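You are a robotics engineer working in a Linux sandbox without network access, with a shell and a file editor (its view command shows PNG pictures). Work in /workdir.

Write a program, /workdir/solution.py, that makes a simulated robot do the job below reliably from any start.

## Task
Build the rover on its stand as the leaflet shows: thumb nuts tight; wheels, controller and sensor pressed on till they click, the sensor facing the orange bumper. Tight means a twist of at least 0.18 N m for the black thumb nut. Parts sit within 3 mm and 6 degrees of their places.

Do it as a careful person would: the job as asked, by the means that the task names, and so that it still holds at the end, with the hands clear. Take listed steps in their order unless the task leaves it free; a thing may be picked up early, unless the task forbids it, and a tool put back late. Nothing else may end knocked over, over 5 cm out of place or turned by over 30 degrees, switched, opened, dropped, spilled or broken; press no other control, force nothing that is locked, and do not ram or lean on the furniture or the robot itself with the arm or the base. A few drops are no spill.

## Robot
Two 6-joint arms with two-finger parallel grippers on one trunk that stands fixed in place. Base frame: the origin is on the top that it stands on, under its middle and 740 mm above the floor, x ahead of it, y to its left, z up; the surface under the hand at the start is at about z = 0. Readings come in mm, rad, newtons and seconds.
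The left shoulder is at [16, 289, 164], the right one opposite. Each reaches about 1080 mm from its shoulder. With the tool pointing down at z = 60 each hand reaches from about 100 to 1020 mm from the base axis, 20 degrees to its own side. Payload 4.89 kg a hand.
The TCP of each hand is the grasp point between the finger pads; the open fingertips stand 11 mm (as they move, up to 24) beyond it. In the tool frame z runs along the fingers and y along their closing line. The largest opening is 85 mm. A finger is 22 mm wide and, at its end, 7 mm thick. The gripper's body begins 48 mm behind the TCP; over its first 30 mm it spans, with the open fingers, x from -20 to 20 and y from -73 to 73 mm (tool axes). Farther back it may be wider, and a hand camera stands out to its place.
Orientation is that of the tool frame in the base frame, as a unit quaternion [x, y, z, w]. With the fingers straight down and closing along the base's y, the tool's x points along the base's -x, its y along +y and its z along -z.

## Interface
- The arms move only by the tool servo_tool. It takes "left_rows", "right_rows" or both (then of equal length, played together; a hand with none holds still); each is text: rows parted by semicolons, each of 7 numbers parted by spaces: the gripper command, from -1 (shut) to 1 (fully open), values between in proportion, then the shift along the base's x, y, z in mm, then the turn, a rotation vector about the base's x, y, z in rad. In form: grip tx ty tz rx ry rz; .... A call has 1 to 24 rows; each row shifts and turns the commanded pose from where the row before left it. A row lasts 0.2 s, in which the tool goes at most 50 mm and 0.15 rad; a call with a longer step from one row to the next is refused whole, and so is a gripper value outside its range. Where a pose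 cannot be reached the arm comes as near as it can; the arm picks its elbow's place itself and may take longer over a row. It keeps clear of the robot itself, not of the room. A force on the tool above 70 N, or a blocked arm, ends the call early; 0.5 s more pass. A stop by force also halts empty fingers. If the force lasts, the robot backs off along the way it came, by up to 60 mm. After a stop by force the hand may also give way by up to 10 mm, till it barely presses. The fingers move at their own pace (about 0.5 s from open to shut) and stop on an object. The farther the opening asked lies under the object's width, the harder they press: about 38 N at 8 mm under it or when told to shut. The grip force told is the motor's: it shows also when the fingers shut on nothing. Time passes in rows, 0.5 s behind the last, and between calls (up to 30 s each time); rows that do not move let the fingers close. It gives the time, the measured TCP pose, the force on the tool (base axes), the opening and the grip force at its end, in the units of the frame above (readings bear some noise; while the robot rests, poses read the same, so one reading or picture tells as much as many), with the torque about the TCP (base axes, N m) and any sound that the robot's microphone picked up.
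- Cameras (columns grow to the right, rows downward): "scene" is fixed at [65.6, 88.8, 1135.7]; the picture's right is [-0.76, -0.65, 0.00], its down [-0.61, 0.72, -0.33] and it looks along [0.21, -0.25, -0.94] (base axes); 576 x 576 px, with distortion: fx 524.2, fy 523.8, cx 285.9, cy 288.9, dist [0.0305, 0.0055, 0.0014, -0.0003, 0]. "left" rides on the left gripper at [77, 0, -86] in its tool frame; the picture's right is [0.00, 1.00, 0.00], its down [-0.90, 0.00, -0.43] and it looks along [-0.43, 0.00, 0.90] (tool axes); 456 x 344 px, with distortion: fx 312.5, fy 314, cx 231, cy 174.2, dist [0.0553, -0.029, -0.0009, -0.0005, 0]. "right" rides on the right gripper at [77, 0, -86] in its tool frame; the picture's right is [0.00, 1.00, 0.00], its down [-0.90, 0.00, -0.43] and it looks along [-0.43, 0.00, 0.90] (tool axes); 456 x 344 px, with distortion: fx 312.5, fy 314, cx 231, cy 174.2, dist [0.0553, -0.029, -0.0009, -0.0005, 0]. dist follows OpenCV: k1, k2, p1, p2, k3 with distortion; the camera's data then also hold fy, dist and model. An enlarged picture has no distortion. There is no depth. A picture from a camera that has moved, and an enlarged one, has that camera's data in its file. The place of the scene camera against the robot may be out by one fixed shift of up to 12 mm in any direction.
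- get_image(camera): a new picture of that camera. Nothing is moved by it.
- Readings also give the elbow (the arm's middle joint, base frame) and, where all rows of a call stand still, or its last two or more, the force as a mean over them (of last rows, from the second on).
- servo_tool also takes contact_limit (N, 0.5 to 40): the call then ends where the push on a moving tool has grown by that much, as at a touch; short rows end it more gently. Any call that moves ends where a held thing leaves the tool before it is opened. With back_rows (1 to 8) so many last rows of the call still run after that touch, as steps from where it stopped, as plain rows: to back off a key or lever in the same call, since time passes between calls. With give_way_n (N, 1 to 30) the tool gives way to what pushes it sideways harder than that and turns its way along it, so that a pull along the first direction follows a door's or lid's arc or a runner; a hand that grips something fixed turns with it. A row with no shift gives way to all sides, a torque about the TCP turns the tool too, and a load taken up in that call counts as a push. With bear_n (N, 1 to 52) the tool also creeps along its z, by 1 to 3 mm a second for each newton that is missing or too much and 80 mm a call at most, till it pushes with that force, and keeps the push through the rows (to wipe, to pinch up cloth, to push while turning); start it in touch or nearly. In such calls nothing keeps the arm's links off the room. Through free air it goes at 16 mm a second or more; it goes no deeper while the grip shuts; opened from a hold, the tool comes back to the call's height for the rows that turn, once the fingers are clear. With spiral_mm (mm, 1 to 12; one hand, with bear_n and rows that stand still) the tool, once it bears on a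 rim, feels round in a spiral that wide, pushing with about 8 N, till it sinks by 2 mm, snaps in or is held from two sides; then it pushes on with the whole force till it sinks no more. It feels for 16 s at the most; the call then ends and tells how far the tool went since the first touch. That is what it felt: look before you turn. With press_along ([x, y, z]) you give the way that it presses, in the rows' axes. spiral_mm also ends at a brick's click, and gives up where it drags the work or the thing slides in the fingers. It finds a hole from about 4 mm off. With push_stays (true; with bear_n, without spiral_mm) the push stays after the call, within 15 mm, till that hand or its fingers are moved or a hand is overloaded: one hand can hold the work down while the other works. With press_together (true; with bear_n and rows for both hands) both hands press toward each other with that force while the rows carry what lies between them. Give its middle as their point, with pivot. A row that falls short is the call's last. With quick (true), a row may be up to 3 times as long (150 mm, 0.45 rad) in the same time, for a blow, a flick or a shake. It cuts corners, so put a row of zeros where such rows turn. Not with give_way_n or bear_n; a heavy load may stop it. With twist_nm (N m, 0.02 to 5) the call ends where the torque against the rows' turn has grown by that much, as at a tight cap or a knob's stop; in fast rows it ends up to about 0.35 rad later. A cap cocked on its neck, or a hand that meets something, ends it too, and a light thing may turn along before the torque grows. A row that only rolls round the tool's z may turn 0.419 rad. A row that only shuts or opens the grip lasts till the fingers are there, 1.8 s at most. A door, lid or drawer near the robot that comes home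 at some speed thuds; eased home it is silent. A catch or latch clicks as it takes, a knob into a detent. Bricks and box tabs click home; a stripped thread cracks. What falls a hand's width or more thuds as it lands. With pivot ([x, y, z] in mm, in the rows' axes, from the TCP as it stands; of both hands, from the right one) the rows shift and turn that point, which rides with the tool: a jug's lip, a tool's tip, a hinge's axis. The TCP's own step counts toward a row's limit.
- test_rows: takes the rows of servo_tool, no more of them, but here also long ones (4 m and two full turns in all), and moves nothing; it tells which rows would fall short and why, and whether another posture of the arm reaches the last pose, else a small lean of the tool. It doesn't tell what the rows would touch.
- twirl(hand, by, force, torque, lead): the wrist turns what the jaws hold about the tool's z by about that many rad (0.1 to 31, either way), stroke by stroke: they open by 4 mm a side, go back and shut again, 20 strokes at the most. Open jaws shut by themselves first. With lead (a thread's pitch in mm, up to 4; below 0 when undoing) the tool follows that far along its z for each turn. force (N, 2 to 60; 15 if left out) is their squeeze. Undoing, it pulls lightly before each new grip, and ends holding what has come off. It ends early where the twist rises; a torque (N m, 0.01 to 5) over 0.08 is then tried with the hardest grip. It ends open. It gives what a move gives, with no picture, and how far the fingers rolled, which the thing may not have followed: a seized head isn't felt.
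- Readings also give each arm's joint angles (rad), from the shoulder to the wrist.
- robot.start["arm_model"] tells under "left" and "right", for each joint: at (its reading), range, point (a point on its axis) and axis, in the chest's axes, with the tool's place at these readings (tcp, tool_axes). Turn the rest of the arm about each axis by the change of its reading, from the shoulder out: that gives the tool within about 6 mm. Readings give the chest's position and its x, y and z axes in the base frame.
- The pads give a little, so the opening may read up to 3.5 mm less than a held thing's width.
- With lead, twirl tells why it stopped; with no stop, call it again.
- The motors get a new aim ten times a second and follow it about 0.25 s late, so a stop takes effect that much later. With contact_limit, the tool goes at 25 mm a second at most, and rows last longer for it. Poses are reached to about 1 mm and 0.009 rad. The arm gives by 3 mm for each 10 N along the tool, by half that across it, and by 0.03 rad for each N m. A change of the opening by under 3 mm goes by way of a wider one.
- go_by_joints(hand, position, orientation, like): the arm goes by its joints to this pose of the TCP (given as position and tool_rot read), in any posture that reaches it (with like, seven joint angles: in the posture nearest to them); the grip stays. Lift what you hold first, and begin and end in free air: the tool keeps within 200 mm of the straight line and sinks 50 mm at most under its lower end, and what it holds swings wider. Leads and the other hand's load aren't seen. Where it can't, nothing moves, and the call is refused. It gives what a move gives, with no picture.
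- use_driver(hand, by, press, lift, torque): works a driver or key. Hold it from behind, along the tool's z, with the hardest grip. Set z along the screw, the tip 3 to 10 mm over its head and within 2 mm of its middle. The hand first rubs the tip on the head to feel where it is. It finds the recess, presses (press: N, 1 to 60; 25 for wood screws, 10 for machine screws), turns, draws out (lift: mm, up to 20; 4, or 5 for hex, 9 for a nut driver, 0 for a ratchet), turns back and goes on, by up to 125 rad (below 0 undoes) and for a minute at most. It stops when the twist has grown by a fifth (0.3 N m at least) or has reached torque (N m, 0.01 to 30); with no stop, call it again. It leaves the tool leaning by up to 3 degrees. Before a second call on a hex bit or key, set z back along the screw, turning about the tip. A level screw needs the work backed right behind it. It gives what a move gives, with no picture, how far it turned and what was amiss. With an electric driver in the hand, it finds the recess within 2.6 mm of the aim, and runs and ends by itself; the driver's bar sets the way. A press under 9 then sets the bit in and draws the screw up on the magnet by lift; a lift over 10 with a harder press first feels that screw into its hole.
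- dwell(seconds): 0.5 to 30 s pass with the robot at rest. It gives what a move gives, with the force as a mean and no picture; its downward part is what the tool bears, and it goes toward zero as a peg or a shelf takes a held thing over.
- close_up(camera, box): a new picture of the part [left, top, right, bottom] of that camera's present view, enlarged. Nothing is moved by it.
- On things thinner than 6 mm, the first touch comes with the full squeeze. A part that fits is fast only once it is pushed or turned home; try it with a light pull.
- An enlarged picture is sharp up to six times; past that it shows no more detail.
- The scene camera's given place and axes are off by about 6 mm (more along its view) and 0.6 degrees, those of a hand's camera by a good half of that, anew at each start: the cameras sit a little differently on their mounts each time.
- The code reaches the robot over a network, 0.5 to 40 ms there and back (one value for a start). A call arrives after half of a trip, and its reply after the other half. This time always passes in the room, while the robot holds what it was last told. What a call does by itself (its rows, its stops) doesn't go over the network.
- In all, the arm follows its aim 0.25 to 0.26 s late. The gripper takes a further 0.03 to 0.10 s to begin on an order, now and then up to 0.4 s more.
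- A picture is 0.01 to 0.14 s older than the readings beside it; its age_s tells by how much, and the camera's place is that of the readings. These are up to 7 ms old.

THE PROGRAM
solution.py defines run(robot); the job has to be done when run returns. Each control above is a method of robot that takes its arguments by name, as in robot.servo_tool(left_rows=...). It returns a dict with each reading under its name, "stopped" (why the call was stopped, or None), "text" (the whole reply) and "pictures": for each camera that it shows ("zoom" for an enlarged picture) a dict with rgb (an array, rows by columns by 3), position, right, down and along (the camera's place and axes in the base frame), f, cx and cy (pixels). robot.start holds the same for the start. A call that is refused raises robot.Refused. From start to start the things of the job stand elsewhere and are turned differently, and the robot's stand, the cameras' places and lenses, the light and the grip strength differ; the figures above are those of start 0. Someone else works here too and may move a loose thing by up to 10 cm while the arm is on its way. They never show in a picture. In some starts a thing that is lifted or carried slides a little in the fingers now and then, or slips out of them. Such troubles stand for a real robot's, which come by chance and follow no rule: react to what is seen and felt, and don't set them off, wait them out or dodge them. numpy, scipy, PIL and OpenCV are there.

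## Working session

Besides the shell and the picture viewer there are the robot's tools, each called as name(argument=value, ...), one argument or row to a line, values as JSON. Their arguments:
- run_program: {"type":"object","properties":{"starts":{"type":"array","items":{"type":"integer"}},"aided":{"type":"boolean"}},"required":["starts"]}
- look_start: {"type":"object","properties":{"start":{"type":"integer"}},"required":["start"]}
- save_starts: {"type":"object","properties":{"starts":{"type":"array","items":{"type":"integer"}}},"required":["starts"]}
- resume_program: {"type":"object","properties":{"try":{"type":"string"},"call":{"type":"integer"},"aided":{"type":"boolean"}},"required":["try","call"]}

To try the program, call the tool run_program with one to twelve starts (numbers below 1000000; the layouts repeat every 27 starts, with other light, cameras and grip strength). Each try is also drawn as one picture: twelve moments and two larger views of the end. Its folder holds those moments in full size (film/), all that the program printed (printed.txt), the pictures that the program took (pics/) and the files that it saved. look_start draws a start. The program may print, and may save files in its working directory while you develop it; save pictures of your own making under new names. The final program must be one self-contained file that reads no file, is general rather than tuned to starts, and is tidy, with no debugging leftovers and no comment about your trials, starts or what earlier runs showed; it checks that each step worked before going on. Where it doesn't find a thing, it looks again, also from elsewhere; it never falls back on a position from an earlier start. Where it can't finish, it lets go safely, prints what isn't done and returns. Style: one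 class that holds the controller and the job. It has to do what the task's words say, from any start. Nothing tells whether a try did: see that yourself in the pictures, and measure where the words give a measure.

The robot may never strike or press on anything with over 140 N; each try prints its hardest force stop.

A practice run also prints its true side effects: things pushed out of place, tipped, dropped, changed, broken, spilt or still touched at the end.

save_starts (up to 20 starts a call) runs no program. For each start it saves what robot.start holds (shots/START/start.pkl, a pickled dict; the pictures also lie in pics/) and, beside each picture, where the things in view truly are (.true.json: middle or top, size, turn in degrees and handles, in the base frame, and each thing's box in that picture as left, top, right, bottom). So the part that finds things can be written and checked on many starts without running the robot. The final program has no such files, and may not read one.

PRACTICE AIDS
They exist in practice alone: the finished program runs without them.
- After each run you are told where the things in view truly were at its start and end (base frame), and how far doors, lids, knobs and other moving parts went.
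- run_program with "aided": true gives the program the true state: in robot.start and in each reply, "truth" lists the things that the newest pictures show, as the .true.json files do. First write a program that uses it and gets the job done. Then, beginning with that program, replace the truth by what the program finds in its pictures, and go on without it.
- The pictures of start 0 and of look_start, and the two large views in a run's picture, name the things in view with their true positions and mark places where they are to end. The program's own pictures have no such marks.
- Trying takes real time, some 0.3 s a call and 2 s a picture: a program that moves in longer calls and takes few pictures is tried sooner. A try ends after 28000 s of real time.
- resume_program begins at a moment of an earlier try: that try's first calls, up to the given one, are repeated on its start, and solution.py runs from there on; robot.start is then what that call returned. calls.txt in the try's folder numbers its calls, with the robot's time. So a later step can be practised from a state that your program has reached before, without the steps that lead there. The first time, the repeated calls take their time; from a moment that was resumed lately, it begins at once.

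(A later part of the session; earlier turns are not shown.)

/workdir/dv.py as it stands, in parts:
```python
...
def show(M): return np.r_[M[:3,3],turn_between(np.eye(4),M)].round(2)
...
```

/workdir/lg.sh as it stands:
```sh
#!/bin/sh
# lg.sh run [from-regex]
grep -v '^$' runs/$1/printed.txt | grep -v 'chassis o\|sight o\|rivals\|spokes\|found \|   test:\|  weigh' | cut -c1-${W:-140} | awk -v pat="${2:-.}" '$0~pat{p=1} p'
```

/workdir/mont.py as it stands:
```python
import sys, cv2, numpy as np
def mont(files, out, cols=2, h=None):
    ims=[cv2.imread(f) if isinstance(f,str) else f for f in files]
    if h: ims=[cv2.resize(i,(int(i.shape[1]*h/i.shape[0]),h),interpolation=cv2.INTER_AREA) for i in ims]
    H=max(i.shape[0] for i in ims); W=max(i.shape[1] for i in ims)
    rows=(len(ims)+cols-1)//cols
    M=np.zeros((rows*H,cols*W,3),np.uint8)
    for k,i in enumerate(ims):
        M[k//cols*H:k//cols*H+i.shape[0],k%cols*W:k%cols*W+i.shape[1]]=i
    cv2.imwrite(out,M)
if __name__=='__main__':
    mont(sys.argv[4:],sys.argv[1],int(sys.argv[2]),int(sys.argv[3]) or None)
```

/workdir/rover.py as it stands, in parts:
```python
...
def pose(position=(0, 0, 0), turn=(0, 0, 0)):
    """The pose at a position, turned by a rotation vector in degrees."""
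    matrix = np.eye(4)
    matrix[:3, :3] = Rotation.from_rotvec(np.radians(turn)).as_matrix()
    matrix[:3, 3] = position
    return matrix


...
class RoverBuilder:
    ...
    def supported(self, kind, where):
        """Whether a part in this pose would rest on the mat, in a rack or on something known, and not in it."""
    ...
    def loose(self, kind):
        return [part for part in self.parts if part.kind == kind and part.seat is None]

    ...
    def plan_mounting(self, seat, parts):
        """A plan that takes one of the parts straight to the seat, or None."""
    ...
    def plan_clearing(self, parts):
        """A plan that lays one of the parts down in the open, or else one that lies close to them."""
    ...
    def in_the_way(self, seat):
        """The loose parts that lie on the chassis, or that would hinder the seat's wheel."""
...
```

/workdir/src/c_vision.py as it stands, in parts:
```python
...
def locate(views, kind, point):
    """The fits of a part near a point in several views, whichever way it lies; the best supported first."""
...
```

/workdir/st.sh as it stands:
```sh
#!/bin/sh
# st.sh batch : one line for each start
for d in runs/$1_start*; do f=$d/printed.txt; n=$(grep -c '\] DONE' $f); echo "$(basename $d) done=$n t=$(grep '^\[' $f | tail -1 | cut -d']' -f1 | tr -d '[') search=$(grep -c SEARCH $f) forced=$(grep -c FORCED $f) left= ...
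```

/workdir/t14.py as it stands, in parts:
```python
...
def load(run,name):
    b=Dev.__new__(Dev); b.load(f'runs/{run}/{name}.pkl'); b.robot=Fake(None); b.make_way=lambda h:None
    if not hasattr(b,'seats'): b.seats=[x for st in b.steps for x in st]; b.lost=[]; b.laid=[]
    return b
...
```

run_program(
  starts=[81,83,84,86,87,89,92,94],
)

```text
start 81: the program ran to its end; ended at 1525 s after 1029 calls; force stops 0; side effects: none; picture: runs/024_start81/film.png
truly, at the start (base frame, mm): yellow gear motor middle [240.0, 36.0, 11.0], turned 24.0 degrees; yellow gear motor middle [128.0, 111.0, 11.0], turned -149.0 degrees; yellow gear motor middle [218.0, -186.0, 11.0], turned -9.0 degrees; yellow gear motor middle [328.0, -260.0, 11.0], turned -166.0 degrees; blue battery pack middle [439.0, 60.0, 10.0], turned -171.0 degrees; wooden deck middle [397.0, -385.0, 26.0], turned -77.0 degrees; white spacer middle [402.0, 179.0, 12.0], turned -129.0 degrees; white spacer middle [224.0, 206.0, 12.0], turned 14.0 degrees; white spacer middle [479.0, 172.0, 12.0], turned -176.0 degrees; white spacer middle [344.0, 394.0, 12.0], turned 92.0 degrees; rover wheel middle [119.0, 230.0, 34.0], turned 3.0 degrees; rover wheel middle [116.0, 290.0, 34.0], turned -177.0 degrees; rover wheel middle [179.0, -374.0, 34.0], turned -166.0 degrees; black thumb nut middle [170.0, -64.0, 9.0], turned 168.0 degrees; black thumb nut middle [243.0, -446.0, 9.0], turned 146.0 degrees; black thumb nut middle [430.0, -194.0, 9.0], turned -100.0 degrees
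truly, at the end (base frame, mm): blue battery pack middle [299.0, -50.0, 54.0], turned 90.0 degrees; wooden deck middle [300.0, -51.0, 93.0], turned -90.0 degrees; white spacer middle [389.0, -15.0, 55.0], turned 113.0 degrees; rover wheel middle [234.0, -123.0, 54.0], turned -180.0 degrees; rover wheel middle [367.0, -123.0, 54.0], turned 2.0 degrees; rover wheel middle [234.0, 23.0, 54.0], turned 179.0 degrees; black thumb nut middle [389.0, -83.0, 80.0], turned 123.0 degrees; black thumb nut middle [388.0, -15.0, 80.0], turned 152.0 degrees; black thumb nut middle [211.0, -84.0, 80.0], turned -118.0 degrees; black thumb nut middle [210.0, -16.0, 80.0], turned -161.0 degrees; green controller middle [295.0, 237.0, 9.0], turned -123.0 degrees; distance sensor middle [244.0, 122.0, 14.0], turned -80.0 degrees; small stock bin middle [350.0, -580.0, 35.0], turned -90.0 degrees; small stock bin middle [350.0, 480.0, 35.0], turned -90.0 degrees

start 83: the program ran to its end; ended at 1498 s after 1052 calls; force stops 0; side effects: none; picture: runs/024_start83/film.png
truly, at the start (base frame, mm): yellow gear motor middle [302.0, 17.0, 11.0], turned -11.0 degrees; yellow gear motor middle [212.0, 55.0, 11.0], turned 149.0 degrees; yellow gear motor middle [181.0, -191.0, 11.0], turned -1.0 degrees; yellow gear motor middle [198.0, -325.0, 11.0], turned 150.0 degrees; blue battery pack middle [442.0, -66.0, 10.0], turned -79.0 degrees; wooden deck middle [436.0, -480.0, 26.0], turned -95.0 degrees; white spacer middle [151.0, -65.0, 12.0], turned 120.0 degrees; white spacer middle [355.0, -259.0, 12.0], turned 34.0 degrees; white spacer middle [157.0, -20.0, 12.0], turned 108.0 degrees; white spacer middle [354.0, 284.0, 12.0], turned -160.0 degrees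; rover wheel middle [111.0, 86.0, 34.0], turned 20.0 degrees; rover wheel middle [90.0, 143.0, 34.0], turned -160.0 degrees; rover wheel middle [220.0, -412.0, 34.0], turned -4.0 degrees; black thumb nut middle [426.0, -322.0, 9.0], turned 35.0 degrees; black thumb nut middle [481.0, -132.0, 9.0], turned -82.0 degrees; black thumb nut middle [449.0, -220.0, 9.0], turned 29.0 degrees
truly, at the end (base frame, mm): yellow gear motor middle [254.0, -44.0, 55.0], turned 0.0 degrees; blue battery pack middle [299.0, -100.0, 54.0], turned -90.0 degrees; wooden deck middle [300.0, -101.0, 93.0], turned -90.0 degrees; white spacer middle [210.0, -134.0, 55.0], turned 0.0 degrees; white spacer middle [389.0, -66.0, 55.0], turned 175.0 degrees; rover wheel middle [366.0, -27.0, 54.0], turned 179.0 degrees; rover wheel middle [366.0, -173.0, 54.0], turned 178.0 degrees; black thumb nut middle [211.0, -134.0, 80.0], turned 37.0 degrees; black thumb nut middle [389.0, -134.0, 80.0], turned -146.0 degrees; black thumb nut middle [211.0, -66.0, 80.0], turned -12.0 degrees; black thumb nut middle [389.0, -66.0, 80.0], turned 177.0 degrees; green controller middle [336.0, -101.0, 80.0], turned -90.0 degrees; distance sensor middle [268.0, -101.0, 125.0], turned -90.0 degrees; small stock bin middle [350.0, -630.0, 35.0], turned -90.0 degrees; small stock bin middle [350.0, 430.0, 35.0], turned -90.0 degrees; wheel rest middle [217.0, -444.0, 6.0], turned -94.0 degrees

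start 84: the program ran to its end; ended at 873 s after 969 calls; force stops 0; side effects: none; picture: runs/024_start84/film.png
truly, at the start (base frame, mm): yellow gear motor middle [159.0, 37.0, 11.0], turned -36.0 degrees; yellow gear motor middle [271.0, 44.0, 11.0], turned -151.0 degrees; yellow gear motor middle [128.0, -126.0, 11.0], turned 31.0 degrees; yellow gear motor middle [357.0, -147.0, 11.0], turned -156.0 degrees; blue battery pack middle [403.0, 290.0, 10.0], turned -30.0 degrees; wooden deck middle [422.0, -356.0, 26.0], turned 15.0 degrees; white spacer middle [260.0, 391.0, 12.0], turned 70.0 degrees; white spacer middle [182.0, 232.0, 12.0], turned 94.0 degrees; white spacer middle [378.0, 95.0, 12.0], turned -137.0 degrees; white spacer middle [415.0, 151.0, 12.0], turned 60.0 degrees; rover wheel middle [315.0, 145.0, 34.0], turned -4.0 degrees; rover wheel middle [319.0, 205.0, 34.0], turned 176.0 degrees; rover wheel middle [277.0, -325.0, 34.0], turned -22.0 degrees; rover wheel middle [254.0, -381.0, 34.0], turned 158.0 degrees; black thumb nut middle [108.0, -222.0, 9.0], turned 24.0 degrees; black thumb nut middle [483.0, -179.0, 9.0], turned -103.0 degrees
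truly, at the end (base frame, mm): yellow gear motor middle [345.0, 6.0, 55.0], turned -180.0 degrees; yellow gear motor middle [346.0, -105.0, 55.0], turned 180.0 degrees; blue battery pack middle [301.0, -49.0, 54.0], turned 90.0 degrees; wooden deck middle [422.0, -356.0, 26.0], turned 15.0 degrees; white spacer middle [389.0, -83.0, 56.0], turned 179.0 degrees; white spacer middle [211.0, -15.0, 56.0], turned 160.0 degrees; rover wheel middle [315.0, 145.0, 34.0], turned -4.0 degrees; rover wheel middle [319.0, 205.0, 34.0], turned 176.0 degrees; rover wheel middle [277.0, -325.0, 34.0], turned -22.0 degrees; rover wheel middle [254.0, -381.0, 34.0], turned 158.0 degrees; black thumb nut middle [108.0, -222.0, 9.0], turned 24.0 degrees; black thumb nut middle [483.0, -179.0, 9.0], turned -103.0 degrees; black thumb nut middle [442.0, -129.0, 9.0], turned 37.0 degrees; distance sensor middle [69.0, 72.0, 14.0], turned -79.0 degrees; wheel rest middle [317.0, 177.0, 6.0], turned -94.0 degrees; small stock bin middle [350.0, 480.0, 35.0], turned -90.0 degrees

start 86: the program ran to its end; ended at 2095 s after 1543 calls; force stops 0; side effects: none; picture: runs/024_start86/film.png
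truly, at the start (base frame, mm): yellow gear motor middle [312.0, 82.0, 11.0], turned -32.0 degrees; yellow gear motor middle [220.0, 125.0, 11.0], turned -147.0 degrees; yellow gear motor middle [125.0, -72.0, 11.0], turned -4.0 degrees; yellow gear motor middle [359.0, -272.0, 11.0], turned -175.0 degrees; blue battery pack middle [111.0, 147.0, 10.0], turned 17.0 degrees; wooden deck middle [400.0, -424.0, 26.0], turned 76.0 degrees; white spacer middle [392.0, 272.0, 12.0], turned -81.0 degrees; white spacer middle [418.0, -219.0, 12.0], turned -172.0 degrees; white spacer middle [307.0, -172.0, 12.0], turned -77.0 degrees; white spacer middle [412.0, -22.0, 12.0], turned 146.0 degrees; rover wheel middle [181.0, 238.0, 34.0], turned 8.0 degrees; rover wheel middle [173.0, 298.0, 34.0], turned -172.0 degrees; rover wheel middle [216.0, -333.0, 34.0], turned 6.0 degrees; black thumb nut middle [387.0, 58.0, 9.0], turned 175.0 degrees; black thumb nut middle [359.0, 163.0, 9.0], turned -163.0 degrees; black thumb nut middle [184.0, 25.0, 9.0], turned -110.0 degrees
truly, at the end (base frame, mm): wooden deck middle [301.0, -51.0, 93.0], turned -90.0 degrees; rover wheel middle [234.0, -124.0, 54.0], turned -179.0 degrees; rover wheel middle [233.0, 24.0, 54.0], turned 179.0 degrees; rover wheel middle [365.0, 23.0, 54.0], turned -179.0 degrees; rover wheel middle [366.0, -124.0, 54.0], turned 178.0 degrees; black thumb nut middle [211.0, -84.0, 80.0], turned 67.0 degrees; black thumb nut middle [211.0, -16.0, 80.0], turned 97.0 degrees; black thumb nut middle [389.0, -16.0, 80.0], turned -20.0 degrees; black thumb nut middle [389.0, -84.0, 80.0], turned -21.0 degrees; green controller middle [337.0, -51.0, 80.0], turned -90.0 degrees; distance sensor middle [268.0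, -51.0, 125.0], turned -90.0 degrees; small stock bin middle [350.0, -580.0, 35.0], turned -90.0 degrees; small stock bin middle [353.0, 481.0, 35.0], turned -89.0 degrees

start 87: the program ran to its end; ended at 1825 s after 1241 calls; force stops 0; side effects: none; picture: runs/024_start87/film.png
truly, at the start (base frame, mm): yellow gear motor middle [309.0, 87.0, 11.0], turned -24.0 degrees; yellow gear motor middle [170.0, 82.0, 11.0], turned -156.0 degrees; yellow gear motor middle [227.0, -182.0, 11.0], turned 27.0 degrees; yellow gear motor middle [135.0, -143.0, 11.0], turned -179.0 degrees; blue battery pack middle [36.0, -109.0, 10.0], turned 24.0 degrees; wooden deck middle [345.0, -439.0, 26.0], turned -87.0 degrees; white spacer middle [501.0, 204.0, 12.0], turned 4.0 degrees; white spacer middle [361.0, -107.0, 12.0], turned 11.0 degrees; white spacer middle [382.0, 247.0, 12.0], turned -59.0 degrees; white spacer middle [112.0, -20.0, 12.0], turned -80.0 degrees; rover wheel middle [112.0, 211.0, 34.0], turned 16.0 degrees; rover wheel middle [96.0, 269.0, 34.0], turned -164.0 degrees; rover wheel middle [54.0, -258.0, 34.0], turned -17.0 degrees; rover wheel middle [38.0, -293.0, 29.0], turned -180.0 degrees; black thumb nut middle [351.0, -322.0, 9.0], turned 175.0 degrees; black thumb nut middle [382.0, -167.0, 9.0], turned -124.0 degrees
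truly, at the end (base frame, mm): yellow gear motor middle [205.0, 7.0, 55.0], turned 0.0 degrees; wooden deck middle [251.0, -49.0, 93.0], turned -90.0 degrees; white spacer middle [162.0, -16.0, 55.0], turned -122.0 degrees; white spacer middle [339.0, -84.0, 55.0], turned 47.0 degrees; white spacer middle [162.0, -83.0, 55.0], turned -82.0 degrees; rover wheel middle [185.0, -123.0, 54.0], turned 180.0 degrees; rover wheel middle [316.0, -123.0, 54.0], turned -1.0 degrees; rover wheel middle [185.0, 24.0, 54.0], turned 180.0 degrees; rover wheel middle [317.0, 23.0, 54.0], turned -2.0 degrees; black thumb nut middle [161.0, -83.0, 80.0], turned 164.0 degrees; black thumb nut middle [161.0, -15.0, 80.0], turned -139.0 degrees; black thumb nut middle [339.0, -84.0, 80.0], turned -171.0 degrees; black thumb nut middle [339.0, -16.0, 80.0], turned -169.0 degrees; green controller middle [287.0, -49.0, 80.0], turned -90.0 degrees; distance sensor middle [218.0, -49.0, 125.0], turned -90.0 degrees; small stock bin middle [300.0, -580.0, 35.0], turned -90.0 degrees

start 89: the program ran to its end; ended at 1427 s after 941 calls; force stops 0; side effects: none; picture: runs/024_start89/film.png
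truly, at the start (base frame, mm): yellow gear motor middle [144.0, 46.0, 11.0], turned 23.0 degrees; yellow gear motor middle [258.0, -81.0, 11.0], turned -27.0 degrees; yellow gear motor middle [356.0, -52.0, 11.0], turned 148.0 degrees; blue battery pack middle [343.0, 412.0, 10.0], turned -25.0 degrees; wooden deck middle [431.0, -338.0, 26.0], turned -94.0 degrees; white spacer middle [359.0, 335.0, 12.0], turned -94.0 degrees; white spacer middle [424.0, 43.0, 12.0], turned -167.0 degrees; rover wheel middle [232.0, 402.0, 34.0], turned 167.0 degrees; rover wheel middle [76.0, -211.0, 34.0], turned 37.0 degrees; rover wheel middle [112.0, -259.0, 34.0], turned -143.0 degrees; black thumb nut middle [475.0, -6.0, 9.0], turned -86.0 degrees; black thumb nut middle [356.0, -184.0, 9.0], turned 166.0 degrees; black thumb nut middle [372.0, 149.0, 9.0], turned -159.0 degrees; black thumb nut middle [484.0, -173.0, 9.0], turned 39.0 degrees; green controller middle [457.0, 166.0, 9.0], turned -113.0 degrees; distance sensor middle [371.0, 200.0, 14.0], turned -171.0 degrees
truly, at the end (base frame, mm): blue battery pack middle [301.0, 50.0, 54.0], turned -90.0 degrees; wooden deck middle [301.0, 50.0, 93.0], turned -90.0 degrees; white spacer middle [212.0, 84.0, 55.0], turned -76.0 degrees; rover wheel middle [366.0, 123.0, 54.0], turned 2.0 degrees; rover wheel middle [366.0, -23.0, 54.0], turned 2.0 degrees; rover wheel middle [235.0, -24.0, 54.0], turned -1.0 degrees; black thumb nut middle [389.0, 16.0, 80.0], turned -74.0 degrees; black thumb nut middle [211.0, 16.0, 80.0], turned 136.0 degrees; black thumb nut middle [389.0, 84.0, 80.0], turned -176.0 degrees; green controller middle [337.0, 50.0, 80.0], turned 90.0 degrees; distance sensor middle [268.0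, 50.0, 125.0], turned -90.0 degrees; small stock bin middle [350.0, 580.0, 35.0], turned -90.0 degrees; small stock bin middle [350.0, -480.0, 35.0], turned -90.0 degrees; wheel rest middle [225.0, 374.0, 6.0], turned -103.0 degrees

start 92: the program ran to its end; ended at 1579 s after 1053 calls; force stops 0; side effects: none; picture: runs/024_start92/film.png
truly, at the start (base frame, mm): yellow gear motor middle [323.0, 223.0, 11.0], turned -34.0 degrees; yellow gear motor middle [235.0, 216.0, 11.0], turned 160.0 degrees; yellow gear motor middle [226.0, -154.0, 11.0], turned -161.0 degrees; wooden deck middle [521.0, -268.0, 26.0], turned 98.0 degrees; white spacer middle [432.0, -124.0, 12.0], turned 62.0 degrees; white spacer middle [338.0, -146.0, 12.0], turned 48.0 degrees; white spacer middle [345.0, 383.0, 12.0], turned -81.0 degrees; white spacer middle [428.0, 141.0, 12.0], turned -157.0 degrees; rover wheel middle [257.0, 360.0, 34.0], turned 31.0 degrees; rover wheel middle [226.0, 411.0, 34.0], turned -149.0 degrees; black thumb nut middle [277.0, 153.0, 9.0], turned -63.0 degrees; black thumb nut middle [453.0, 33.0, 9.0], turned 137.0 degrees; black thumb nut middle [271.0, -245.0, 9.0], turned 160.0 degrees; green controller middle [440.0, -22.0, 9.0], turned -1.0 degrees; distance sensor middle [419.0, 203.0, 14.0], turned 107.0 degrees; leaflet middle [595.0, 135.0, 133.0], turned -92.0 degrees
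truly, at the end (base frame, mm): yellow gear motor middle [345.0, 107.0, 55.0], turned 179.0 degrees; wooden deck middle [299.0, 50.0, 93.0], turned -91.0 degrees; rover wheel middle [233.0, -23.0, 54.0], turned -180.0 degrees; rover wheel middle [365.0, -23.0, 54.0], turned 0.0 degrees; rover wheel middle [366.0, 123.0, 54.0], turned -5.0 degrees; black thumb nut middle [211.0, 85.0, 80.0], turned -101.0 degrees; black thumb nut middle [388.0, 16.0, 80.0], turned 55.0 degrees; black thumb nut middle [210.0, 17.0, 80.0], turned 123.0 degrees; black thumb nut middle [389.0, 84.0, 80.0], turned -133.0 degrees; green controller middle [335.0, 50.0, 80.0], turned -90.0 degrees; distance sensor middle [266.0, 50.0, 125.0], turned -90.0 degrees; small stock bin middle [350.0, 580.0, 35.0], turned -90.0 degrees; small stock bin middle [350.0, -480.0, 35.0], turned -90.0 degrees; wheel rest middle [240.0, 387.0, 6.0], turned -59.0 degrees

start 94: the program ran to its end; ended at 1504 s after 1087 calls; force stops 0; side effects: none; picture: runs/024_start94/film.png
truly, at the start (base frame, mm): yellow gear motor middle [277.0, 153.0, 11.0], turned 11.0 degrees; yellow gear motor middle [126.0, 173.0, 11.0], turned 148.0 degrees; yellow gear motor middle [255.0, -86.0, 11.0], turned -9.0 degrees; yellow gear motor middle [229.0, -154.0, 11.0], turned -179.0 degrees; blue battery pack middle [361.0, 403.0, 10.0], turned -97.0 degrees; wooden deck middle [591.0, -254.0, 26.0], turned -46.0 degrees; white spacer middle [189.0, -24.0, 12.0], turned -145.0 degrees; white spacer middle [209.0, 268.0, 12.0], turned 115.0 degrees; white spacer middle [210.0, 158.0, 12.0], turned -154.0 degrees; white spacer middle [284.0, 481.0, 12.0], turned -72.0 degrees; rover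 wheel middle [264.0, 350.0, 34.0], turned 21.0 degrees; rover wheel middle [243.0, 406.0, 34.0], turned -159.0 degrees; rover wheel middle [102.0, -118.0, 34.0], turned 15.0 degrees; rover wheel middle [118.0, -176.0, 34.0], turned -165.0 degrees; black thumb nut middle [165.0, 111.0, 9.0], turned -112.0 degrees; black thumb nut middle [466.0, 10.0, 9.0], turned 160.0 degrees
truly, at the end (base frame, mm): wooden deck middle [300.0, 50.0, 93.0], turned -90.0 degrees; rover wheel middle [365.0, -23.0, 54.0], turned -180.0 degrees; rover wheel middle [366.0, 123.0, 54.0], turned 179.0 degrees; rover wheel middle [235.0, -24.0, 54.0], turned 1.0 degrees; rover wheel middle [234.0, 123.0, 54.0], turned -1.0 degrees; black thumb nut middle [211.0, 84.0, 80.0], turned -128.0 degrees; black thumb nut middle [211.0, 16.0, 80.0], turned 127.0 degrees; black thumb nut middle [389.0, 84.0, 80.0], turned -18.0 degrees; black thumb nut middle [389.0, 16.0, 80.0], turned -76.0 degrees; green controller middle [336.0, 50.0, 80.0], turned 90.0 degrees; distance sensor middle [268.0, 50.0, 125.0], turned -90.0 degrees; small stock bin middle [350.0, 580.0, 35.0], turned -90.0 degrees; small stock bin middle [350.0, -480.0, 35.0], turned -90.0 degrees; wheel rest middle [251.0, 380.0, 6.0], turned -69.0 degrees
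```

```bash
cd /workdir; ./st.sh 024; grep -h RETEST runs/024*/printed.txt | cut -c1-200; ./lg.sh 024_start81 | tail -30; ./lg.sh 024_start84 | tail -40
```

```text
024_start81 done=17 t=1509 search=4 forced=1 left=1 hard=0 short=0 [1509] FAILED rear right wheel 
024_start83 done=20 t=1489 search=3 forced=2 left=0 hard=0 short=0 
024_start84 done=8 t=862 search=4 forced=1 left=2 hard=0 short=2 [862] FAILED rear right spacer 
024_start86 done=20 t=2087 search=7 forced=3 left=0 hard=6 short=1 
024_start87 done=20 t=1819 search=4 forced=3 left=0 hard=0 short=0 
024_start89 done=20 t=1422 search=1 forced=2 left=0 hard=0 short=0 
024_start92 done=20 t=1574 search=3 forced=4 left=0 hard=0 short=0 
024_start94 done=20 t=1499 search=1 forced=1 left=0 hard=0 short=0 
[1320] RETEST 0.035 the twist at the wrist rose to the torque asked for
[1343] RETEST 0.017 the twist at the wrist rose to the torque asked for
[1185] RETEST 0.035 the twist at the wrist rose to the torque asked for
[1206] RETEST 0.035 the twist at the wrist rose to the torque asked for
[1557] RETEST 0.035 the twist at the wrist rose to the torque asked for
[1590] RETEST 0.017 the twist at the wrist rose to the torque asked for
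[1451] RETEST 0.017 the twist at the wrist rose to the torque asked for
[1475] RETEST 0.035 the twist at the wrist rose to the torque asked for
[1175] RETEST 0.035 the twist at the wrist rose to the torque asked for
[1195] RETEST 0.035 the twist at the wrist rose to the torque asked for
[1201] RETEST 0.262 the twist at the wrist rose to the torque asked for
[1232] RETEST 0.035 the twist at the wrist rose to the torque asked for
[1242] RETEST 0.017 the twist at the wrist rose to the torque asked for
[1261] RETEST 0.017 the twist at the wrist rose to the torque asked for
[1320] RETEST 0.035 the twist at the wrist rose to the torque asked for
   #870 stop: the twist at the wrist rose to the torque asked for
[1343] RETEST 0.017 the twist at the wrist rose to the torque asked for
[1360] PLAN wheel left cost 4.0 from [118. 231.  34.] lean 15 15 roll 137 -35 tcp [18.3 -0.   6.4] w 56 70 64
[1389]   grip o79 a0.97 s0.71 [-0.76 -0.08  1.68] [0.03 0.06 0.23]
[1399]    in gap -0.6 [-64.6 -80.1  30.4] F [0.0, -1.1, 0.1] T [-0.02, 0.0, -0.01] o 56.1 38.1
[1400]    push gap -1.1 [-65.1 -79.6  30.3] F [-0.6, -1.1, 0.4] T [-0.03, -0.01, 0.02] o 56.1 37.3
   #912 ['heard: snap']
[1400]    push gap -1.8 [-65.5 -78.9  30.2] F [-0.1, -0.8, -1.0] T [-0.02, -0.03, -0.05] o 56.1 38.0
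[1404]   seat o81 a0.99 s0.37 [-0.35  0.72 -0.83] [ 2.18  0.02 -0.28]
[1404] DONE front left wheel
[1416] PLAN wheel right cost 5.8 from [ 166. -317.   34.] lean 33 15 roll -85 42 tcp [15.9 -9.2  6.4] w 56 70 64
[1440]   grip o83 a0.93 s0.58 [ 0.15 -0.23  2.58] [ 0.01 -3.48  0.08]
[1444]    in gap 0.5 [-66.4  83.2  31.3] F [-0.6, 0.5, -0.2] T [-0.03, 0.0, -0.04] o 55.2 36.6
[1445]    push gap -0.2 [-66.8  82.5  31. ] F [0.2, 0.1, -1.5] T [0.0, -0.03, -0.02] o 55.2 37.0
[1446]    push gap -0.7 [-66.4  82.   31.1] F [-0.7, 1.8, 0.8] T [0.06, 0.05, -0.01] o 55.2 36.3
   #944 ['heard: snap']
[1447]    push gap -2.0 [-66.7  80.7  31.4] F [0.3, 1.1, 1.1] T [-0.02, 0.02, 0.09] o 55.2 36.7
[1450]   seat o85 a0.99 s0.40 [ 0.24  0.13 -1.01] [-2.41 -0.01 -0.06]
[1450] DONE front right wheel
[1460] PLAN wheel left cost 9.0 from [115. 291.  34.] lean 33 33 roll -56 130 tcp [17.8  4.8  1.5] w 56 70 64
[1488]   grip o87 a0.88 s0.99 [-2.63 -0.01  5.36] [-0.05  5.88  0.24]
[1498]    in gap 1.2 [ 72.9 -79.4  33.8] F [1.0, -3.0, 0.9] T [-0.06, -0.01, -0.01] o 55.4 35.4
   #985 ['heard: snap']
[1499]    push gap 0.7 [ 73.  -78.9  34. ] F [-0.3, -2.8, 1.0] T [-0.01, 0.02, -0.07] o 55.4 35.4
[1503]   seat o89 a0.77 s0.97 [ 0.37 -1.81  0.17] [-0.56 -0.01  0.77]
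[1503] DONE rear left wheel
[1509] FAILED rear right wheel
[1509] SAVED fail call 1027
cpu 123.218178518
[351]   grip o29 a0.80 s0.68 [-1.21 -0.26  1.72] [-0.02 -2.15  0.04]
[357]    in gap -1.6 [28.9 50.5 30. ] F [-1.0, 0.0, 5.0] T [0.0, -0.24, 0.03] o 18.9 41.3
[361]   seat o31 a0.85 s1.00 [-0.45 -0.27  0.56] [0.1  0.34 0.29]
[361] DONE rear right motor
[361] PLAN spacer left cost 2.0 from [378.  95.  11.] lean 0 0 roll 5 29 tcp [ 0.  -0.  25.8] w 15 29 23
[381] FORCED DROP spacer [243. -36.  88.]
A spacer is not where it should be; looking for it.
[384] SEARCH spacer [224.3  -69.75  98.19]
[403]   locate spacer o33 [241.6  -25.01  57.6  -82.62 -62.89 -79.25] up [ 1.    0.   -0.04] a0.46 s0.96 -32
[427]   locate spacer o36 [322.9    5.75  32.09  -6.39 -86.44   3.11] up [ 0.99 -0.11  0.06] a0.78 s0.30 80
[488]   locate spacer o39 [ 305.86 -104.97   72.97 -177.82  -27.77    0.6 ] up [-0.01 -0.   -1.  ] a0.50 s0.21 -1
[505]   locate spacer o42 [293.     9.97  10.19  69.63 -73.25  69.96] up [ 1.   -0.05 -0.04] a0.93 s0.13 35
[535]   locate spacer o45 [ 532.88  237.25   13.78  -23.72 -163.62  -51.19] up [ 0.19  0.54 -0.82] a0.22 s0.87 -221
[552]   locate spacer o48 [-72.62 179.37  16.06  33.13  -8.46  98.43] up [0.45 0.21 0.87] a0.09 s1.00 -367
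[622]   locate spacer o51 [249.79 -53.66  57.05  22.52 -82.78  26.11] up [ 1.   -0.02  0.09] a0.23 s0.54 -125
[622] PLAN spacer left cost 2.0 from [415. 151.  11.] lean 0 0 roll 3 29 tcp [ 0.  -0.  25.8] w 15 29 23
[646]   grip o55 a0.83 s0.83 [ 0.36 -0.3   0.09] [-0.03 -0.4  -0.  ]
[656]    in gap 0.2 [-87.8 -34.3  37.3] F [-0.5, 2.1, 8.2] T [0.07, -0.03, 0.01] o 14.6 41.1
[661]   seat o57 a0.96 s0.96 [ 0.09 -0.17  0.38] [-0.23 -0.49 -0.  ]
[661] DONE front left spacer
[661] PLAN spacer left cost 3.4 from [182. 232.  11.] lean 15 15 roll -11 75 tcp [ 5.8 -3.3 24.9] w 15 29 23
[682]   grip o59 a0.95 s0.86 [ 0.42 -0.4   0.06] [ 0.01 -0.28  0.03]
[692]    in gap 0.0 [-82.   37.8  36. ] F [-2.0, 1.1, 8.3] T [0.11, 0.09, 0.03] o 14.9 40.8
[697]   seat o61 a0.97 s0.97 [-0.02  0.75  0.25] [ 1.8  -0.76  0.  ]
[697] DONE front right spacer
[697] PLAN spacer left cost 4.3 from [260. 391.  11.] lean 30 30 roll -51 91 tcp [ 9.1 -9.1 22.3] w 15 29 23
[721]   grip o63 a0.94 s0.92 [ 0.66 -0.27  0.05] [-0.   -0.41 -0.  ]
[731]    in gap 0.6 [ 96.7 -22.5  34.4] F [-1.6, 0.2, 7.1] T [-0.02, 0.08, 0.0] o 14.5 38.8
[736]   seat o65 a0.97 s0.96 [0.31 0.78 0.15] [-0.79 -0.03  0.  ]
[736] DONE rear left spacer
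[736] SEARCH spacer None
[750]   locate spacer o66 [240.91 -24.63  58.62 -69.15 -69.3  -69.23] up [1. 0. 0.] a0.41 s0.99 -74
[770]   locate spacer o69 [306.89  -4.15  50.8   27.92 -88.04  26.98] up [ 1.    0.   -0.02] a0.61 s0.19 23
[848]   locate spacer o72 [ 316.59 -104.7    29.75   -0.45  -91.97   -0.46] up [ 1.    0.   -0.03] a0.82 s0.31 97
   #919 SHORT: right hand out of reach, approached as far as the arm can: row 3 (row 3: the arm would meet the other arm; short by 18.0 mm a
[862]   locate spacer o75 [ -85.19  172.41   13.2  -145.08  -49.86  -30.75] up [ 0.48 -0.25 -0.84] a0.00 s0.00 0
[862] FAILED rear right spacer
[862] SAVED fail call 967
   #969 SHORT: right hand out of reach, approached as far as the arm can: row 1 (row 1: the arm would meet the other arm; short by 36.0 mm a
cpu 151.420716631
```

```bash
cd /workdir && python3 mont.py tmp/m.png 3 344 runs/024_start84/o033.jpg runs/024_start84/o034.jpg runs/024_start84/o035.jpg runs/024_start84/o066.jpg runs/024_start84/o067.jpg runs/024_start84/o068.jpg; ./lg.sh 024_start81 | grep -n 'wheel' | head -20; grep 'found wheel' runs/024_start81/printed.txt; grep -B22 'RETEST 0.262' runs/024_start92/printed.txt | cut -c1-150;  grep 'twirl' runs/024_start92/printed.txt | cut -c1-150
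```

```text
123:[1360] PLAN wheel left cost 4.0 from [118. 231.  34.] lean 15 15 roll 137 -35 tcp [18.3 -0.   6.4] w 56 70 64
130:[1404] DONE front left wheel
131:[1416] PLAN wheel right cost 5.8 from [ 166. -317.   34.] lean 33 15 roll -85 42 tcp [15.9 -9.2  6.4] w 56 70 64
139:[1450] DONE front right wheel
140:[1460] PLAN wheel left cost 9.0 from [115. 291.  34.] lean 33 33 roll -56 130 tcp [17.8  4.8  1.5] w 56 70 64
146:[1503] DONE rear left wheel
147:[1509] FAILED rear right wheel
[34]   found wheel [118.5 231.2  33.9] 1.0
[34]   found wheel [115.5 290.9  33.8] 0.98
[47]   found wheel [-21.2   6.6  34. ] 0.31
[47]   found wheel [-17.2 207.5  34. ] 0.27
[82]   found wheel [ 166.2 -316.6   33.9] 0.99
[82]   found wheel [ 180.9 -374.7   33.9] 0.97
   test: left hand would fall short: row 8, 9, 10, 11, 12, 13, 14, 15, 16, 17, 18, 19, 20 (row 8: the arm would meet the other arm; short by 27.0 mm a
   test: left hand would fall short: row 10, 11, 12, 13, 14, 15, 16, 17, 18, 19, 20, 21, 22, 23, 24 (row 10: the arm would meet the other arm; short b
   test: left hand would fall short: row 8, 9, 10, 11, 12, 13, 14, 15, 16, 17, 18, 19, 20 (row 8: the arm would meet the other arm; short by 6.0 mm an
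   test: left hand would fall short: row 8, 9, 10, 11, 12, 13, 14, 15, 16, 17, 18, 19, 20 (row 8: the arm would meet the other arm; short by 7.0 mm an
[993] PLAN nut right cost 6.5 from [ 150. -353.    9.] lean 60 60 roll 18 2 tcp [17.8  4.8 13.6] w 26 40 34
[999]   sight o59 a0.95 s1.00 [ 0.27  0.43 -0.02] [-0.    0.01 -0.  ]
[1011]   grip o60 a0.93 s0.84 [0.32 0.23 0.06] [-0.    0.01 -0.04]
[1016] PLAN nut right cost 0.0 from [ 330. -230.    9.] lean 0 0 roll 4 1 tcp [-0.  -0.  20.3] w 26 40 34
[1020]   sight o61 a0.93 s1.00 [-1.79 -0.32 -0.01] [ 0.   -0.01  0.  ]
[1034]   grip o62 a0.95 s0.79 [-0.01  0.17 -0.  ] [0.   0.05 0.  ]
[1034]   chassis o63 a0.78 s0.42 [-0.45 -0.42 -0.  ] [-0.   -0.    0.03]
[1036] FORCED OFFSET [-0.25 -2.74  0.  ]
[1038]    touch gap 6.0 [90.4 31.9 62. ] F [2.6, 4.6, 0.7] T [-0.06, -0.01, -0.03] o 25.3 29.4
[1038]    bear gap 5.7 [90.4 32.1 61.7] F [1.2, 4.3, 3.2] T [-0.15, 0.05, -0.01] o 25.3 30.2
[1044]    started [0.7  1.35 4.73] gap 4.9 [89.8 34.7 60.9] F [-3.9, -3.0, 2.8] T [0.03, -0.03, 0.04] o 25.3 29.5
[1120]    twirl 19.722 gap 3.4 [90.4 33.3 59.4] F [-0.3, -0.6, -0.3] T [0.02, 0.0, 0.0] o 38.5 0.0
   #723 stop: the twist at the wrist rose to the torque asked for
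[1174]    twirl 10.821 gap 2.9 [90.4 33.3 58.9] F [0.4, 0.2, 0.0] T [0.0, 0.02, 0.0] o 38.5 0.1
[1177]   seat o64 a0.96 s1.00 [ 1.1   0.36 -0.35] [ 0.23 -0.28  0.  ]
[1177] DONE rear right thumb nut
[1177] SAVED seat13 call 727
   #738 stop: the twist at the wrist rose to the torque asked for
[1201] RETEST 0.262 the twist at the wrist rose to the torque asked for
[592]    twirl 19.722 gap 1.1 [-88.7 -36.   57.7] F [0.3, -0.3, -0.8] T [-0.01, 0.04, -0.01] o 39.0 0.0
[646]    twirl 10.821 gap 0.3 [-88.2 -35.9  56.9] F [0.4, -0.1, 1.0] T [-0.02, -0.01, 0.01] o 38.4 0.0
[754]    twirl 16.581 gap 2.8 [-89.2  34.8  59.2] F [1.2, -0.2, 0.2] T [-0.02, 0.0, -0.02] o 38.3 0.1
[820]    twirl 13.963 gap 1.3 [-88.   34.1  57.7] F [-0.2, -0.7, 0.2] T [-0.03, -0.02, 0.01] o 38.3 0.1
[919]    twirl 16.581 gap 1.4 [ 89.7 -34.   58.1] F [-0.2, -0.4, -0.4] T [0.0, -0.01, -0.01] o 38.6 0.1
[983]    twirl 13.963 gap 0.5 [ 89.9 -33.7  57.2] F [-0.4, 0.5, 1.0] T [0.03, -0.03, -0.02] o 38.6 0.0
[1120]    twirl 19.722 gap 3.4 [90.4 33.3 59.4] F [-0.3, -0.6, -0.3] T [0.02, 0.0, 0.0] o 38.5 0.0
[1174]    twirl 10.821 gap 2.9 [90.4 33.3 58.9] F [0.4, 0.2, 0.0] T [0.0, 0.02, 0.0] o 38.5 0.1
```

View /workdir/tmp/m.png

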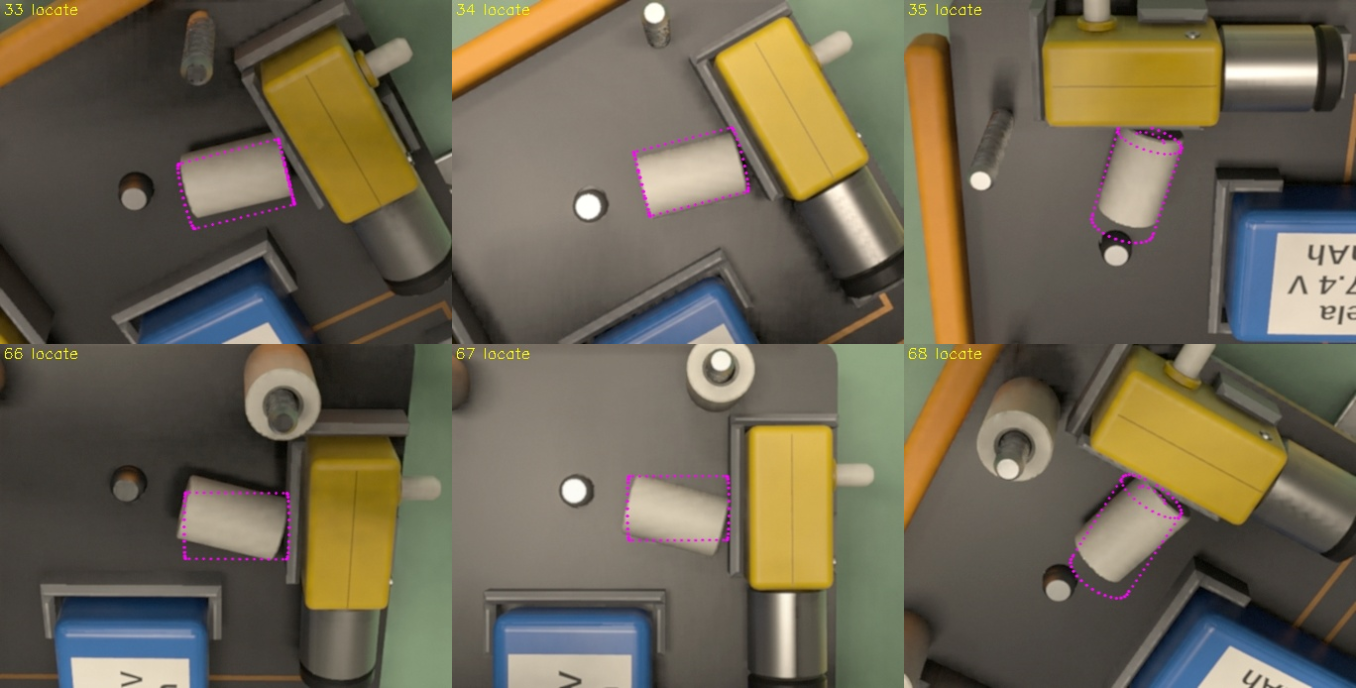

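```bash
cd /workdir && cat > t31.py <<'E'
from t14 import *
import sys
run=sys.argv[1]
for loc in sys.argv[2:]:
    b=load(run,'fail'); views,kind,old=pickle.load(open(f'runs/{run}/{loc}.pkl','rb'))
    fits=locate(views,kind,old.pose[:3,3]+(2,-2,-3))
    for f in fits: print('   ',show(f.pose),f.pose[2,:3],'%.2f %d'%(f.agreement,f.support),b.supported(kind,f.pose))
    print(show(b.chassis))
E
python3 t31.py 024_start84 loc33 loc66; grep -A3 'SEARCH spacer' runs/024_start84/printed.txt | head -20
```

```text
    [241.54 -24.97  57.83 -82.69 -62.76 -79.39] [ 1.    0.   -0.04] 0.46 -30 True
    [244.12 -30.46  45.52  -5.78 -25.89  -3.7 ] [ 0.44 -0.08  0.89] 0.43 -40 False
    [244.12 -30.46  45.52 169.74  -5.59  39.07] [ 0.44  0.08 -0.89] 0.43 -40 False
    [ 242.69  -25.6    49.42 -145.67  -61.19  -31.12] [ 0.46 -0.15 -0.87] 0.42 -49 False
    [242.65 -25.52  49.56  20.8  -22.12  42.01] [0.46 0.18 0.87] 0.40 -64 False
    [241.36 -31.01  43.55  -3.86  -1.89   2.35] [ 0.03 -0.07  1.  ] 0.38 -69 False
    [ 237.55  -28.79   46.24  -24.42   10.6  -146.53] [ 0.26 -0.21  0.94] 0.37 -75 False
    [241.26 -30.05  44.64 177.55  15.76   3.26] [ 0.03  0.03 -1.  ] 0.36 -80 False
    [ 238.04  -29.     45.38   52.81 -157.39   -7.4 ] [ 0.2   0.16 -0.97] 0.30 -117 False
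[299.05 -49.87  43.74   0.    -0.    -0.2 ]
    [ 242.76  -24.56   51.42 -130.81  -62.41  -59.39] [ 0.77 -0.04 -0.64] 0.51 5 False
    [242.75 -24.56  51.43  24.81 -45.35  47.56] [0.77 0.04 0.64] 0.50 3 False
    [240.89 -24.63  58.94  69.76 -69.71  69.04] [ 1.   -0.   -0.01] 0.41 -71 True
    [ 233.79  -23.5   110.56   -1.82 -133.58   -7.6 ] [ 0.72  0.09 -0.69] 0.41 -77 False
    [241.4  -29.63  43.2    2.08  -3.38   1.04] [0.06 0.04 1.  ] 0.37 -77 False
    [ 241.4   -29.63   43.2  -177.83   -1.62   -5.24] [ 0.06 -0.04 -1.  ] 0.37 -77 False
    [233.77 -23.52 110.72  69.99  -9.35 164.27] [ 0.72 -0.09  0.69] 0.40 -83 False
    [247.05 -30.89  53.87 -22.57 -74.28  -3.94] [ 0.95 -0.25  0.21] 0.36 -128 True
    [247.05 -30.89  53.87 125.91  -5.14  96.97] [ 0.95  0.25 -0.21] 0.36 -128 True
[299.05 -49.87  43.74   0.    -0.    -0.2 ]
[384] SEARCH spacer [224.3  -69.75  98.19]
[386]   weigh spacer [261. -94.  75.] 64 0.25
[386]   weigh spacer [242. -25.  55.] 44 0.60
[386]   weigh spacer [262.   1.  76.] 64 0.25
--
[736] SEARCH spacer None
[739]   weigh spacer [244. -24.  55.] 44 0.96
[739]   weigh spacer [269. -91.  75.] 63 0.25
[739]   weigh spacer [213.  11.  55.] 44 0.25
```

```bash
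cd /workdir && grep -v '^$' runs/024_start81/printed.txt | tail -32 | cut -c1-220; cat > t32.py <<'E'
from t14 import *
b=load('024_start81','fail'); seat=b.seats[17]; parts=b.loose('wheel'); print([(p.kind,p.pose[:3,3].round()) for p in b.parts if p.seat is None], b.in_the_way(seat))
print(b.plan_mounting(seat,parts), b.plan_clearing(parts))
E
python3 t32.py | cut -c1-300
```

```text
   test: left hand would fall short: row 17, 18, 19, 20, 21, 22, 23, 24 (row 17: the arm would meet the other arm; short by 17.0 mm and 0.052 rad; no clear posture reaches the last pose from here)
   test: left hand would fall short: row 18, 19, 20, 21, 22, 23, 24 (row 18: the arm would meet the other arm; short by 76.0 mm and 0.07 rad; no clear posture reaches the last pose from here)
   test: right hand would fall short: row 18, 19, 20, 21, 22, 23, 24 (row 18: the arm would meet the robot's body; short by 16.0 mm and 0.0 rad; no clear posture reaches the last pose from here; it does with t
   test: right hand would fall short: row 20, 21, 22, 23, 24 (row 20: the arm would meet the robot's body; short by 16.0 mm and 0.0 rad; no clear posture reaches the last pose from here; it does with the tool 
   test: left hand would fall short: row 17, 18, 19, 20, 21, 22, 23, 24 (row 17: the arm would meet the other arm; short by 17.0 mm and 0.052 rad; no clear posture reaches the last pose from here)
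   test: right hand would fall short: row 18, 19, 20, 21, 22, 23, 24 (row 18: the arm would meet the robot's body; short by 13.0 mm and 0.0 rad; no clear posture reaches the last pose from here; it does with t
   test: left hand would fall short: row 18, 19, 20, 21, 22, 23, 24 (row 18: the arm would meet the other arm; short by 71.0 mm and 0.052 rad; no clear posture reaches the last pose from here)
   test: right hand would fall short: row 20, 21, 22, 23, 24 (row 20: the arm would meet the robot's body; short by 12.0 mm and 0.0 rad; no clear posture reaches the last pose from here; it does with the tool 
   test: right hand would fall short: row 18, 19, 20, 21, 22, 23, 24 (row 18: the arm would meet the robot's body; short by 17.0 mm and 0.0 rad; no clear posture reaches the last pose from here; it does with t
   test: right hand would fall short: row 20, 21, 22, 23, 24 (row 20: the arm would meet the robot's body; short by 16.0 mm and 0.0 rad; no clear posture reaches the last pose from here; it does with the tool 
   test: left hand would fall short: row 18, 19, 20, 21, 22, 23, 24 (row 18: the arm would meet the other arm; short by 5.0 mm and 0.0 rad; no clear posture reaches the last pose from here)
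   test: left hand would fall short: row 17, 18, 19, 20, 21, 22, 23, 24 (row 17: the arm would meet the other arm; short by 15.0 mm and 0.052 rad; no clear posture reaches the last pose from here)
   test: left hand would fall short: row 18, 19, 20, 21, 22, 23, 24 (row 18: the arm would meet the other arm; short by 71.0 mm and 0.052 rad; no clear posture reaches the last pose from here)
   test: right hand would fall short: row 18, 19, 20, 21, 22, 23, 24 (row 18: the arm would meet the robot's body; short by 13.0 mm and 0.0 rad; no clear posture reaches the last pose from here; it does with t
   test: right hand would fall short: row 20, 21, 22, 23, 24 (row 20: the arm would meet the robot's body; short by 12.0 mm and 0.0 rad; no clear posture reaches the last pose from here; it does with the tool 
   test: right hand would fall short: row 20, 21, 22, 23, 24 (row 20: the arm would meet the robot's body; short by 74.0 mm and 0.0 rad; no clear posture reaches the last pose from here)
   test: left hand would fall short: row 18, 19, 20, 21, 22, 23, 24 (row 18: the arm would meet the other arm; short by 5.0 mm and 0.0 rad; no clear posture reaches the last pose from here)
   test: right hand would fall short: row 18, 19, 20, 21, 22, 23, 24 (row 18: the arm would meet the robot's body; short by 12.0 mm and 0.0 rad; no clear posture reaches the last pose from here; it does with t
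   test: right hand would fall short: row 20, 21, 22, 23, 24 (row 20: the arm would meet the robot's body; short by 12.0 mm and 0.0 rad; no clear posture reaches the last pose from here; it does with the tool 
   test: left hand would fall short: row 18, 19, 20, 21, 22, 23, 24 (row 18: the arm would meet the other arm; short by 69.0 mm and 0.052 rad; no clear posture reaches the last pose from here)
   test: right hand would fall short: row 20, 21, 22, 23, 24 (row 20: the arm would meet the robot's body; short by 46.0 mm and 0.0 rad; no clear posture reaches the last pose from here)
   test: right hand would fall short: row 18, 19, 20, 21, 22, 23, 24 (row 18: the arm would meet the robot's body; short by 23.0 mm and 0.0 rad; no clear posture reaches the last pose from here; it does with t
   test: left hand would fall short: row 19, 20, 21, 22, 23, 24 (row 19: the arm would meet the other arm; short by 35.0 mm and 0.052 rad; no clear posture reaches the last pose from here)
   test: left hand would fall short: row 17, 18, 19, 20, 21, 22, 23, 24 (row 17: the arm would meet the other arm; short by 14.0 mm and 0.035 rad; no clear posture reaches the last pose from here)
   test: right hand would fall short: row 18, 19, 20, 21, 22, 23, 24 (row 18: the arm would meet the robot's body; short by 12.0 mm and 0.0 rad; no clear posture reaches the last pose from here; it does with t
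   test: right hand would fall short: row 20, 21, 22, 23, 24 (row 20: the arm would meet the robot's body; short by 12.0 mm and 0.0 rad; no clear posture reaches the last pose from here; it does with the tool 
   test: left hand would fall short: row 18, 19, 20, 21, 22, 23, 24 (row 18: the arm would meet the other arm; short by 69.0 mm and 0.052 rad; no clear posture reaches the last pose from here)
   test: right hand would fall short: row 20, 21, 22, 23, 24 (row 20: the arm would meet the robot's body; short by 46.0 mm and 0.0 rad; no clear posture reaches the last pose from here)
   test: left hand would fall short: row 19, 20, 21, 22, 23, 24 (row 19: the arm would meet the other arm; short by 35.0 mm and 0.052 rad; no clear posture reaches the last pose from here)
[1509] FAILED rear right wheel
[1509] SAVED fail call 1027
cpu 123.218178518
[('sensor', array([249., 120.,  12.])), ('controller', array([295., 236.,   8.])), ('wheel', array([ 181., -375.,   34.]))] []
[1509] PLAN wheel left cost 8.5 from [ 181. -375.   34.] lean 15 0 roll -9 127 tcp [ 7.2 -1.9  3.5] w 56 70 64
[1509] PLAN wheel right cost 10.2 from [ 181. -375.   34.] lean 30 30 roll -63 11 tcp [10.8 -6.2 -3.5] w 56 70 64
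namespace(cost=np.float64(8.516257979642166), hand='left', part=namespace(kind='wheel', pose=array([[  -0.  ,   -0.97,    0.25,  180.91],
       [   0.  ,   -0.25,   -0.97, -374.68],
       [   1.  ,   -0.  ,    0.  ,   33.93],
       [   0.  ,    0.  ,    0.  ,    1.  ]]), quality=np.float64(0.9691358024691358), seat=None), hold=array([[ 0.  , -0.26, -0.97,  7.21],
       [-0.  , -0.97,  0.26, -1.93],
       [-1.  ,  0.  , -0.  ,  3.5 ],
       [ 0.  ,  0.  ,  0.  ,  1.  ]]), grip=array([[ 0.  , -0.  , -1.  ,  3.5 ],
       [-0.26, -0.97, -0.  , -0.  ],
       [-0.97,  0.26, -0.  ,  7.46],
       [ 0.  ,  0.  ,  0.  ,  1.  ]]), width=56, opening=70, release=64, target=array([[  0.26,   0.97,  -0.01, 365.01],
       [  0.  ,   0.01,   1.  ,  26.37],
       [  0.97,  -0.26,  -0.  ,  54.33],
       [  0.  ,   0.  ,   0.  ,   1.  ]]), fall=np.float64(0.0), way=array([ 0.01, -1.  ,  0.  ]), refused=None, begun=False) namespace(cost=np.float64(10.231460293529832), hand='right', part=namespace(kind='wheel', pose=array([[  -0.  ,   -0.97,    0.25,  180.91],
       [   0.  ,   -0.25,   -0.97, -374.68],
       [   1.  ,   -0.  ,    0.  ,   33.93],
       [   0.  ,    0.  ,    0.  ,    1.  ]]), quality=np.float64(0.9691358024691358), seat=None), hold=array([[ 0.  , -0.5 , -0.87, 10.79],
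       [-0.  , -0.87,  0.5 , -6.23],
       [-1.  ,  0.  , -0.  , -3.5 ],
       [ 0.  ,  0.  ,  0.  ,  1.  ]]), grip=array([[ 0.  , -0.  , -1.  , -3.5 ],
       [-0.5 , -0.87, -0.  ,  0.  ],
       [-0.87,  0.5 , -0.  , 12.46],
       [ 0.  ,  0.  ,  0.  ,  1.  ]]), width=56, opening=70, release=64, target=array([[  -0.  ,    0.5 ,    0.87,  370.  ],
       [  -0.  ,   -0.87,    0.5 , -305.  ],
       [   1.  ,    0.  ,    0.  ,   28.  ],
       [   0.  ,    0.  ,    0.  ,    1.  ]]), fall=np.float64(0.0), way=array([-0., -0., -1.]), refused=None, begun=False)
```

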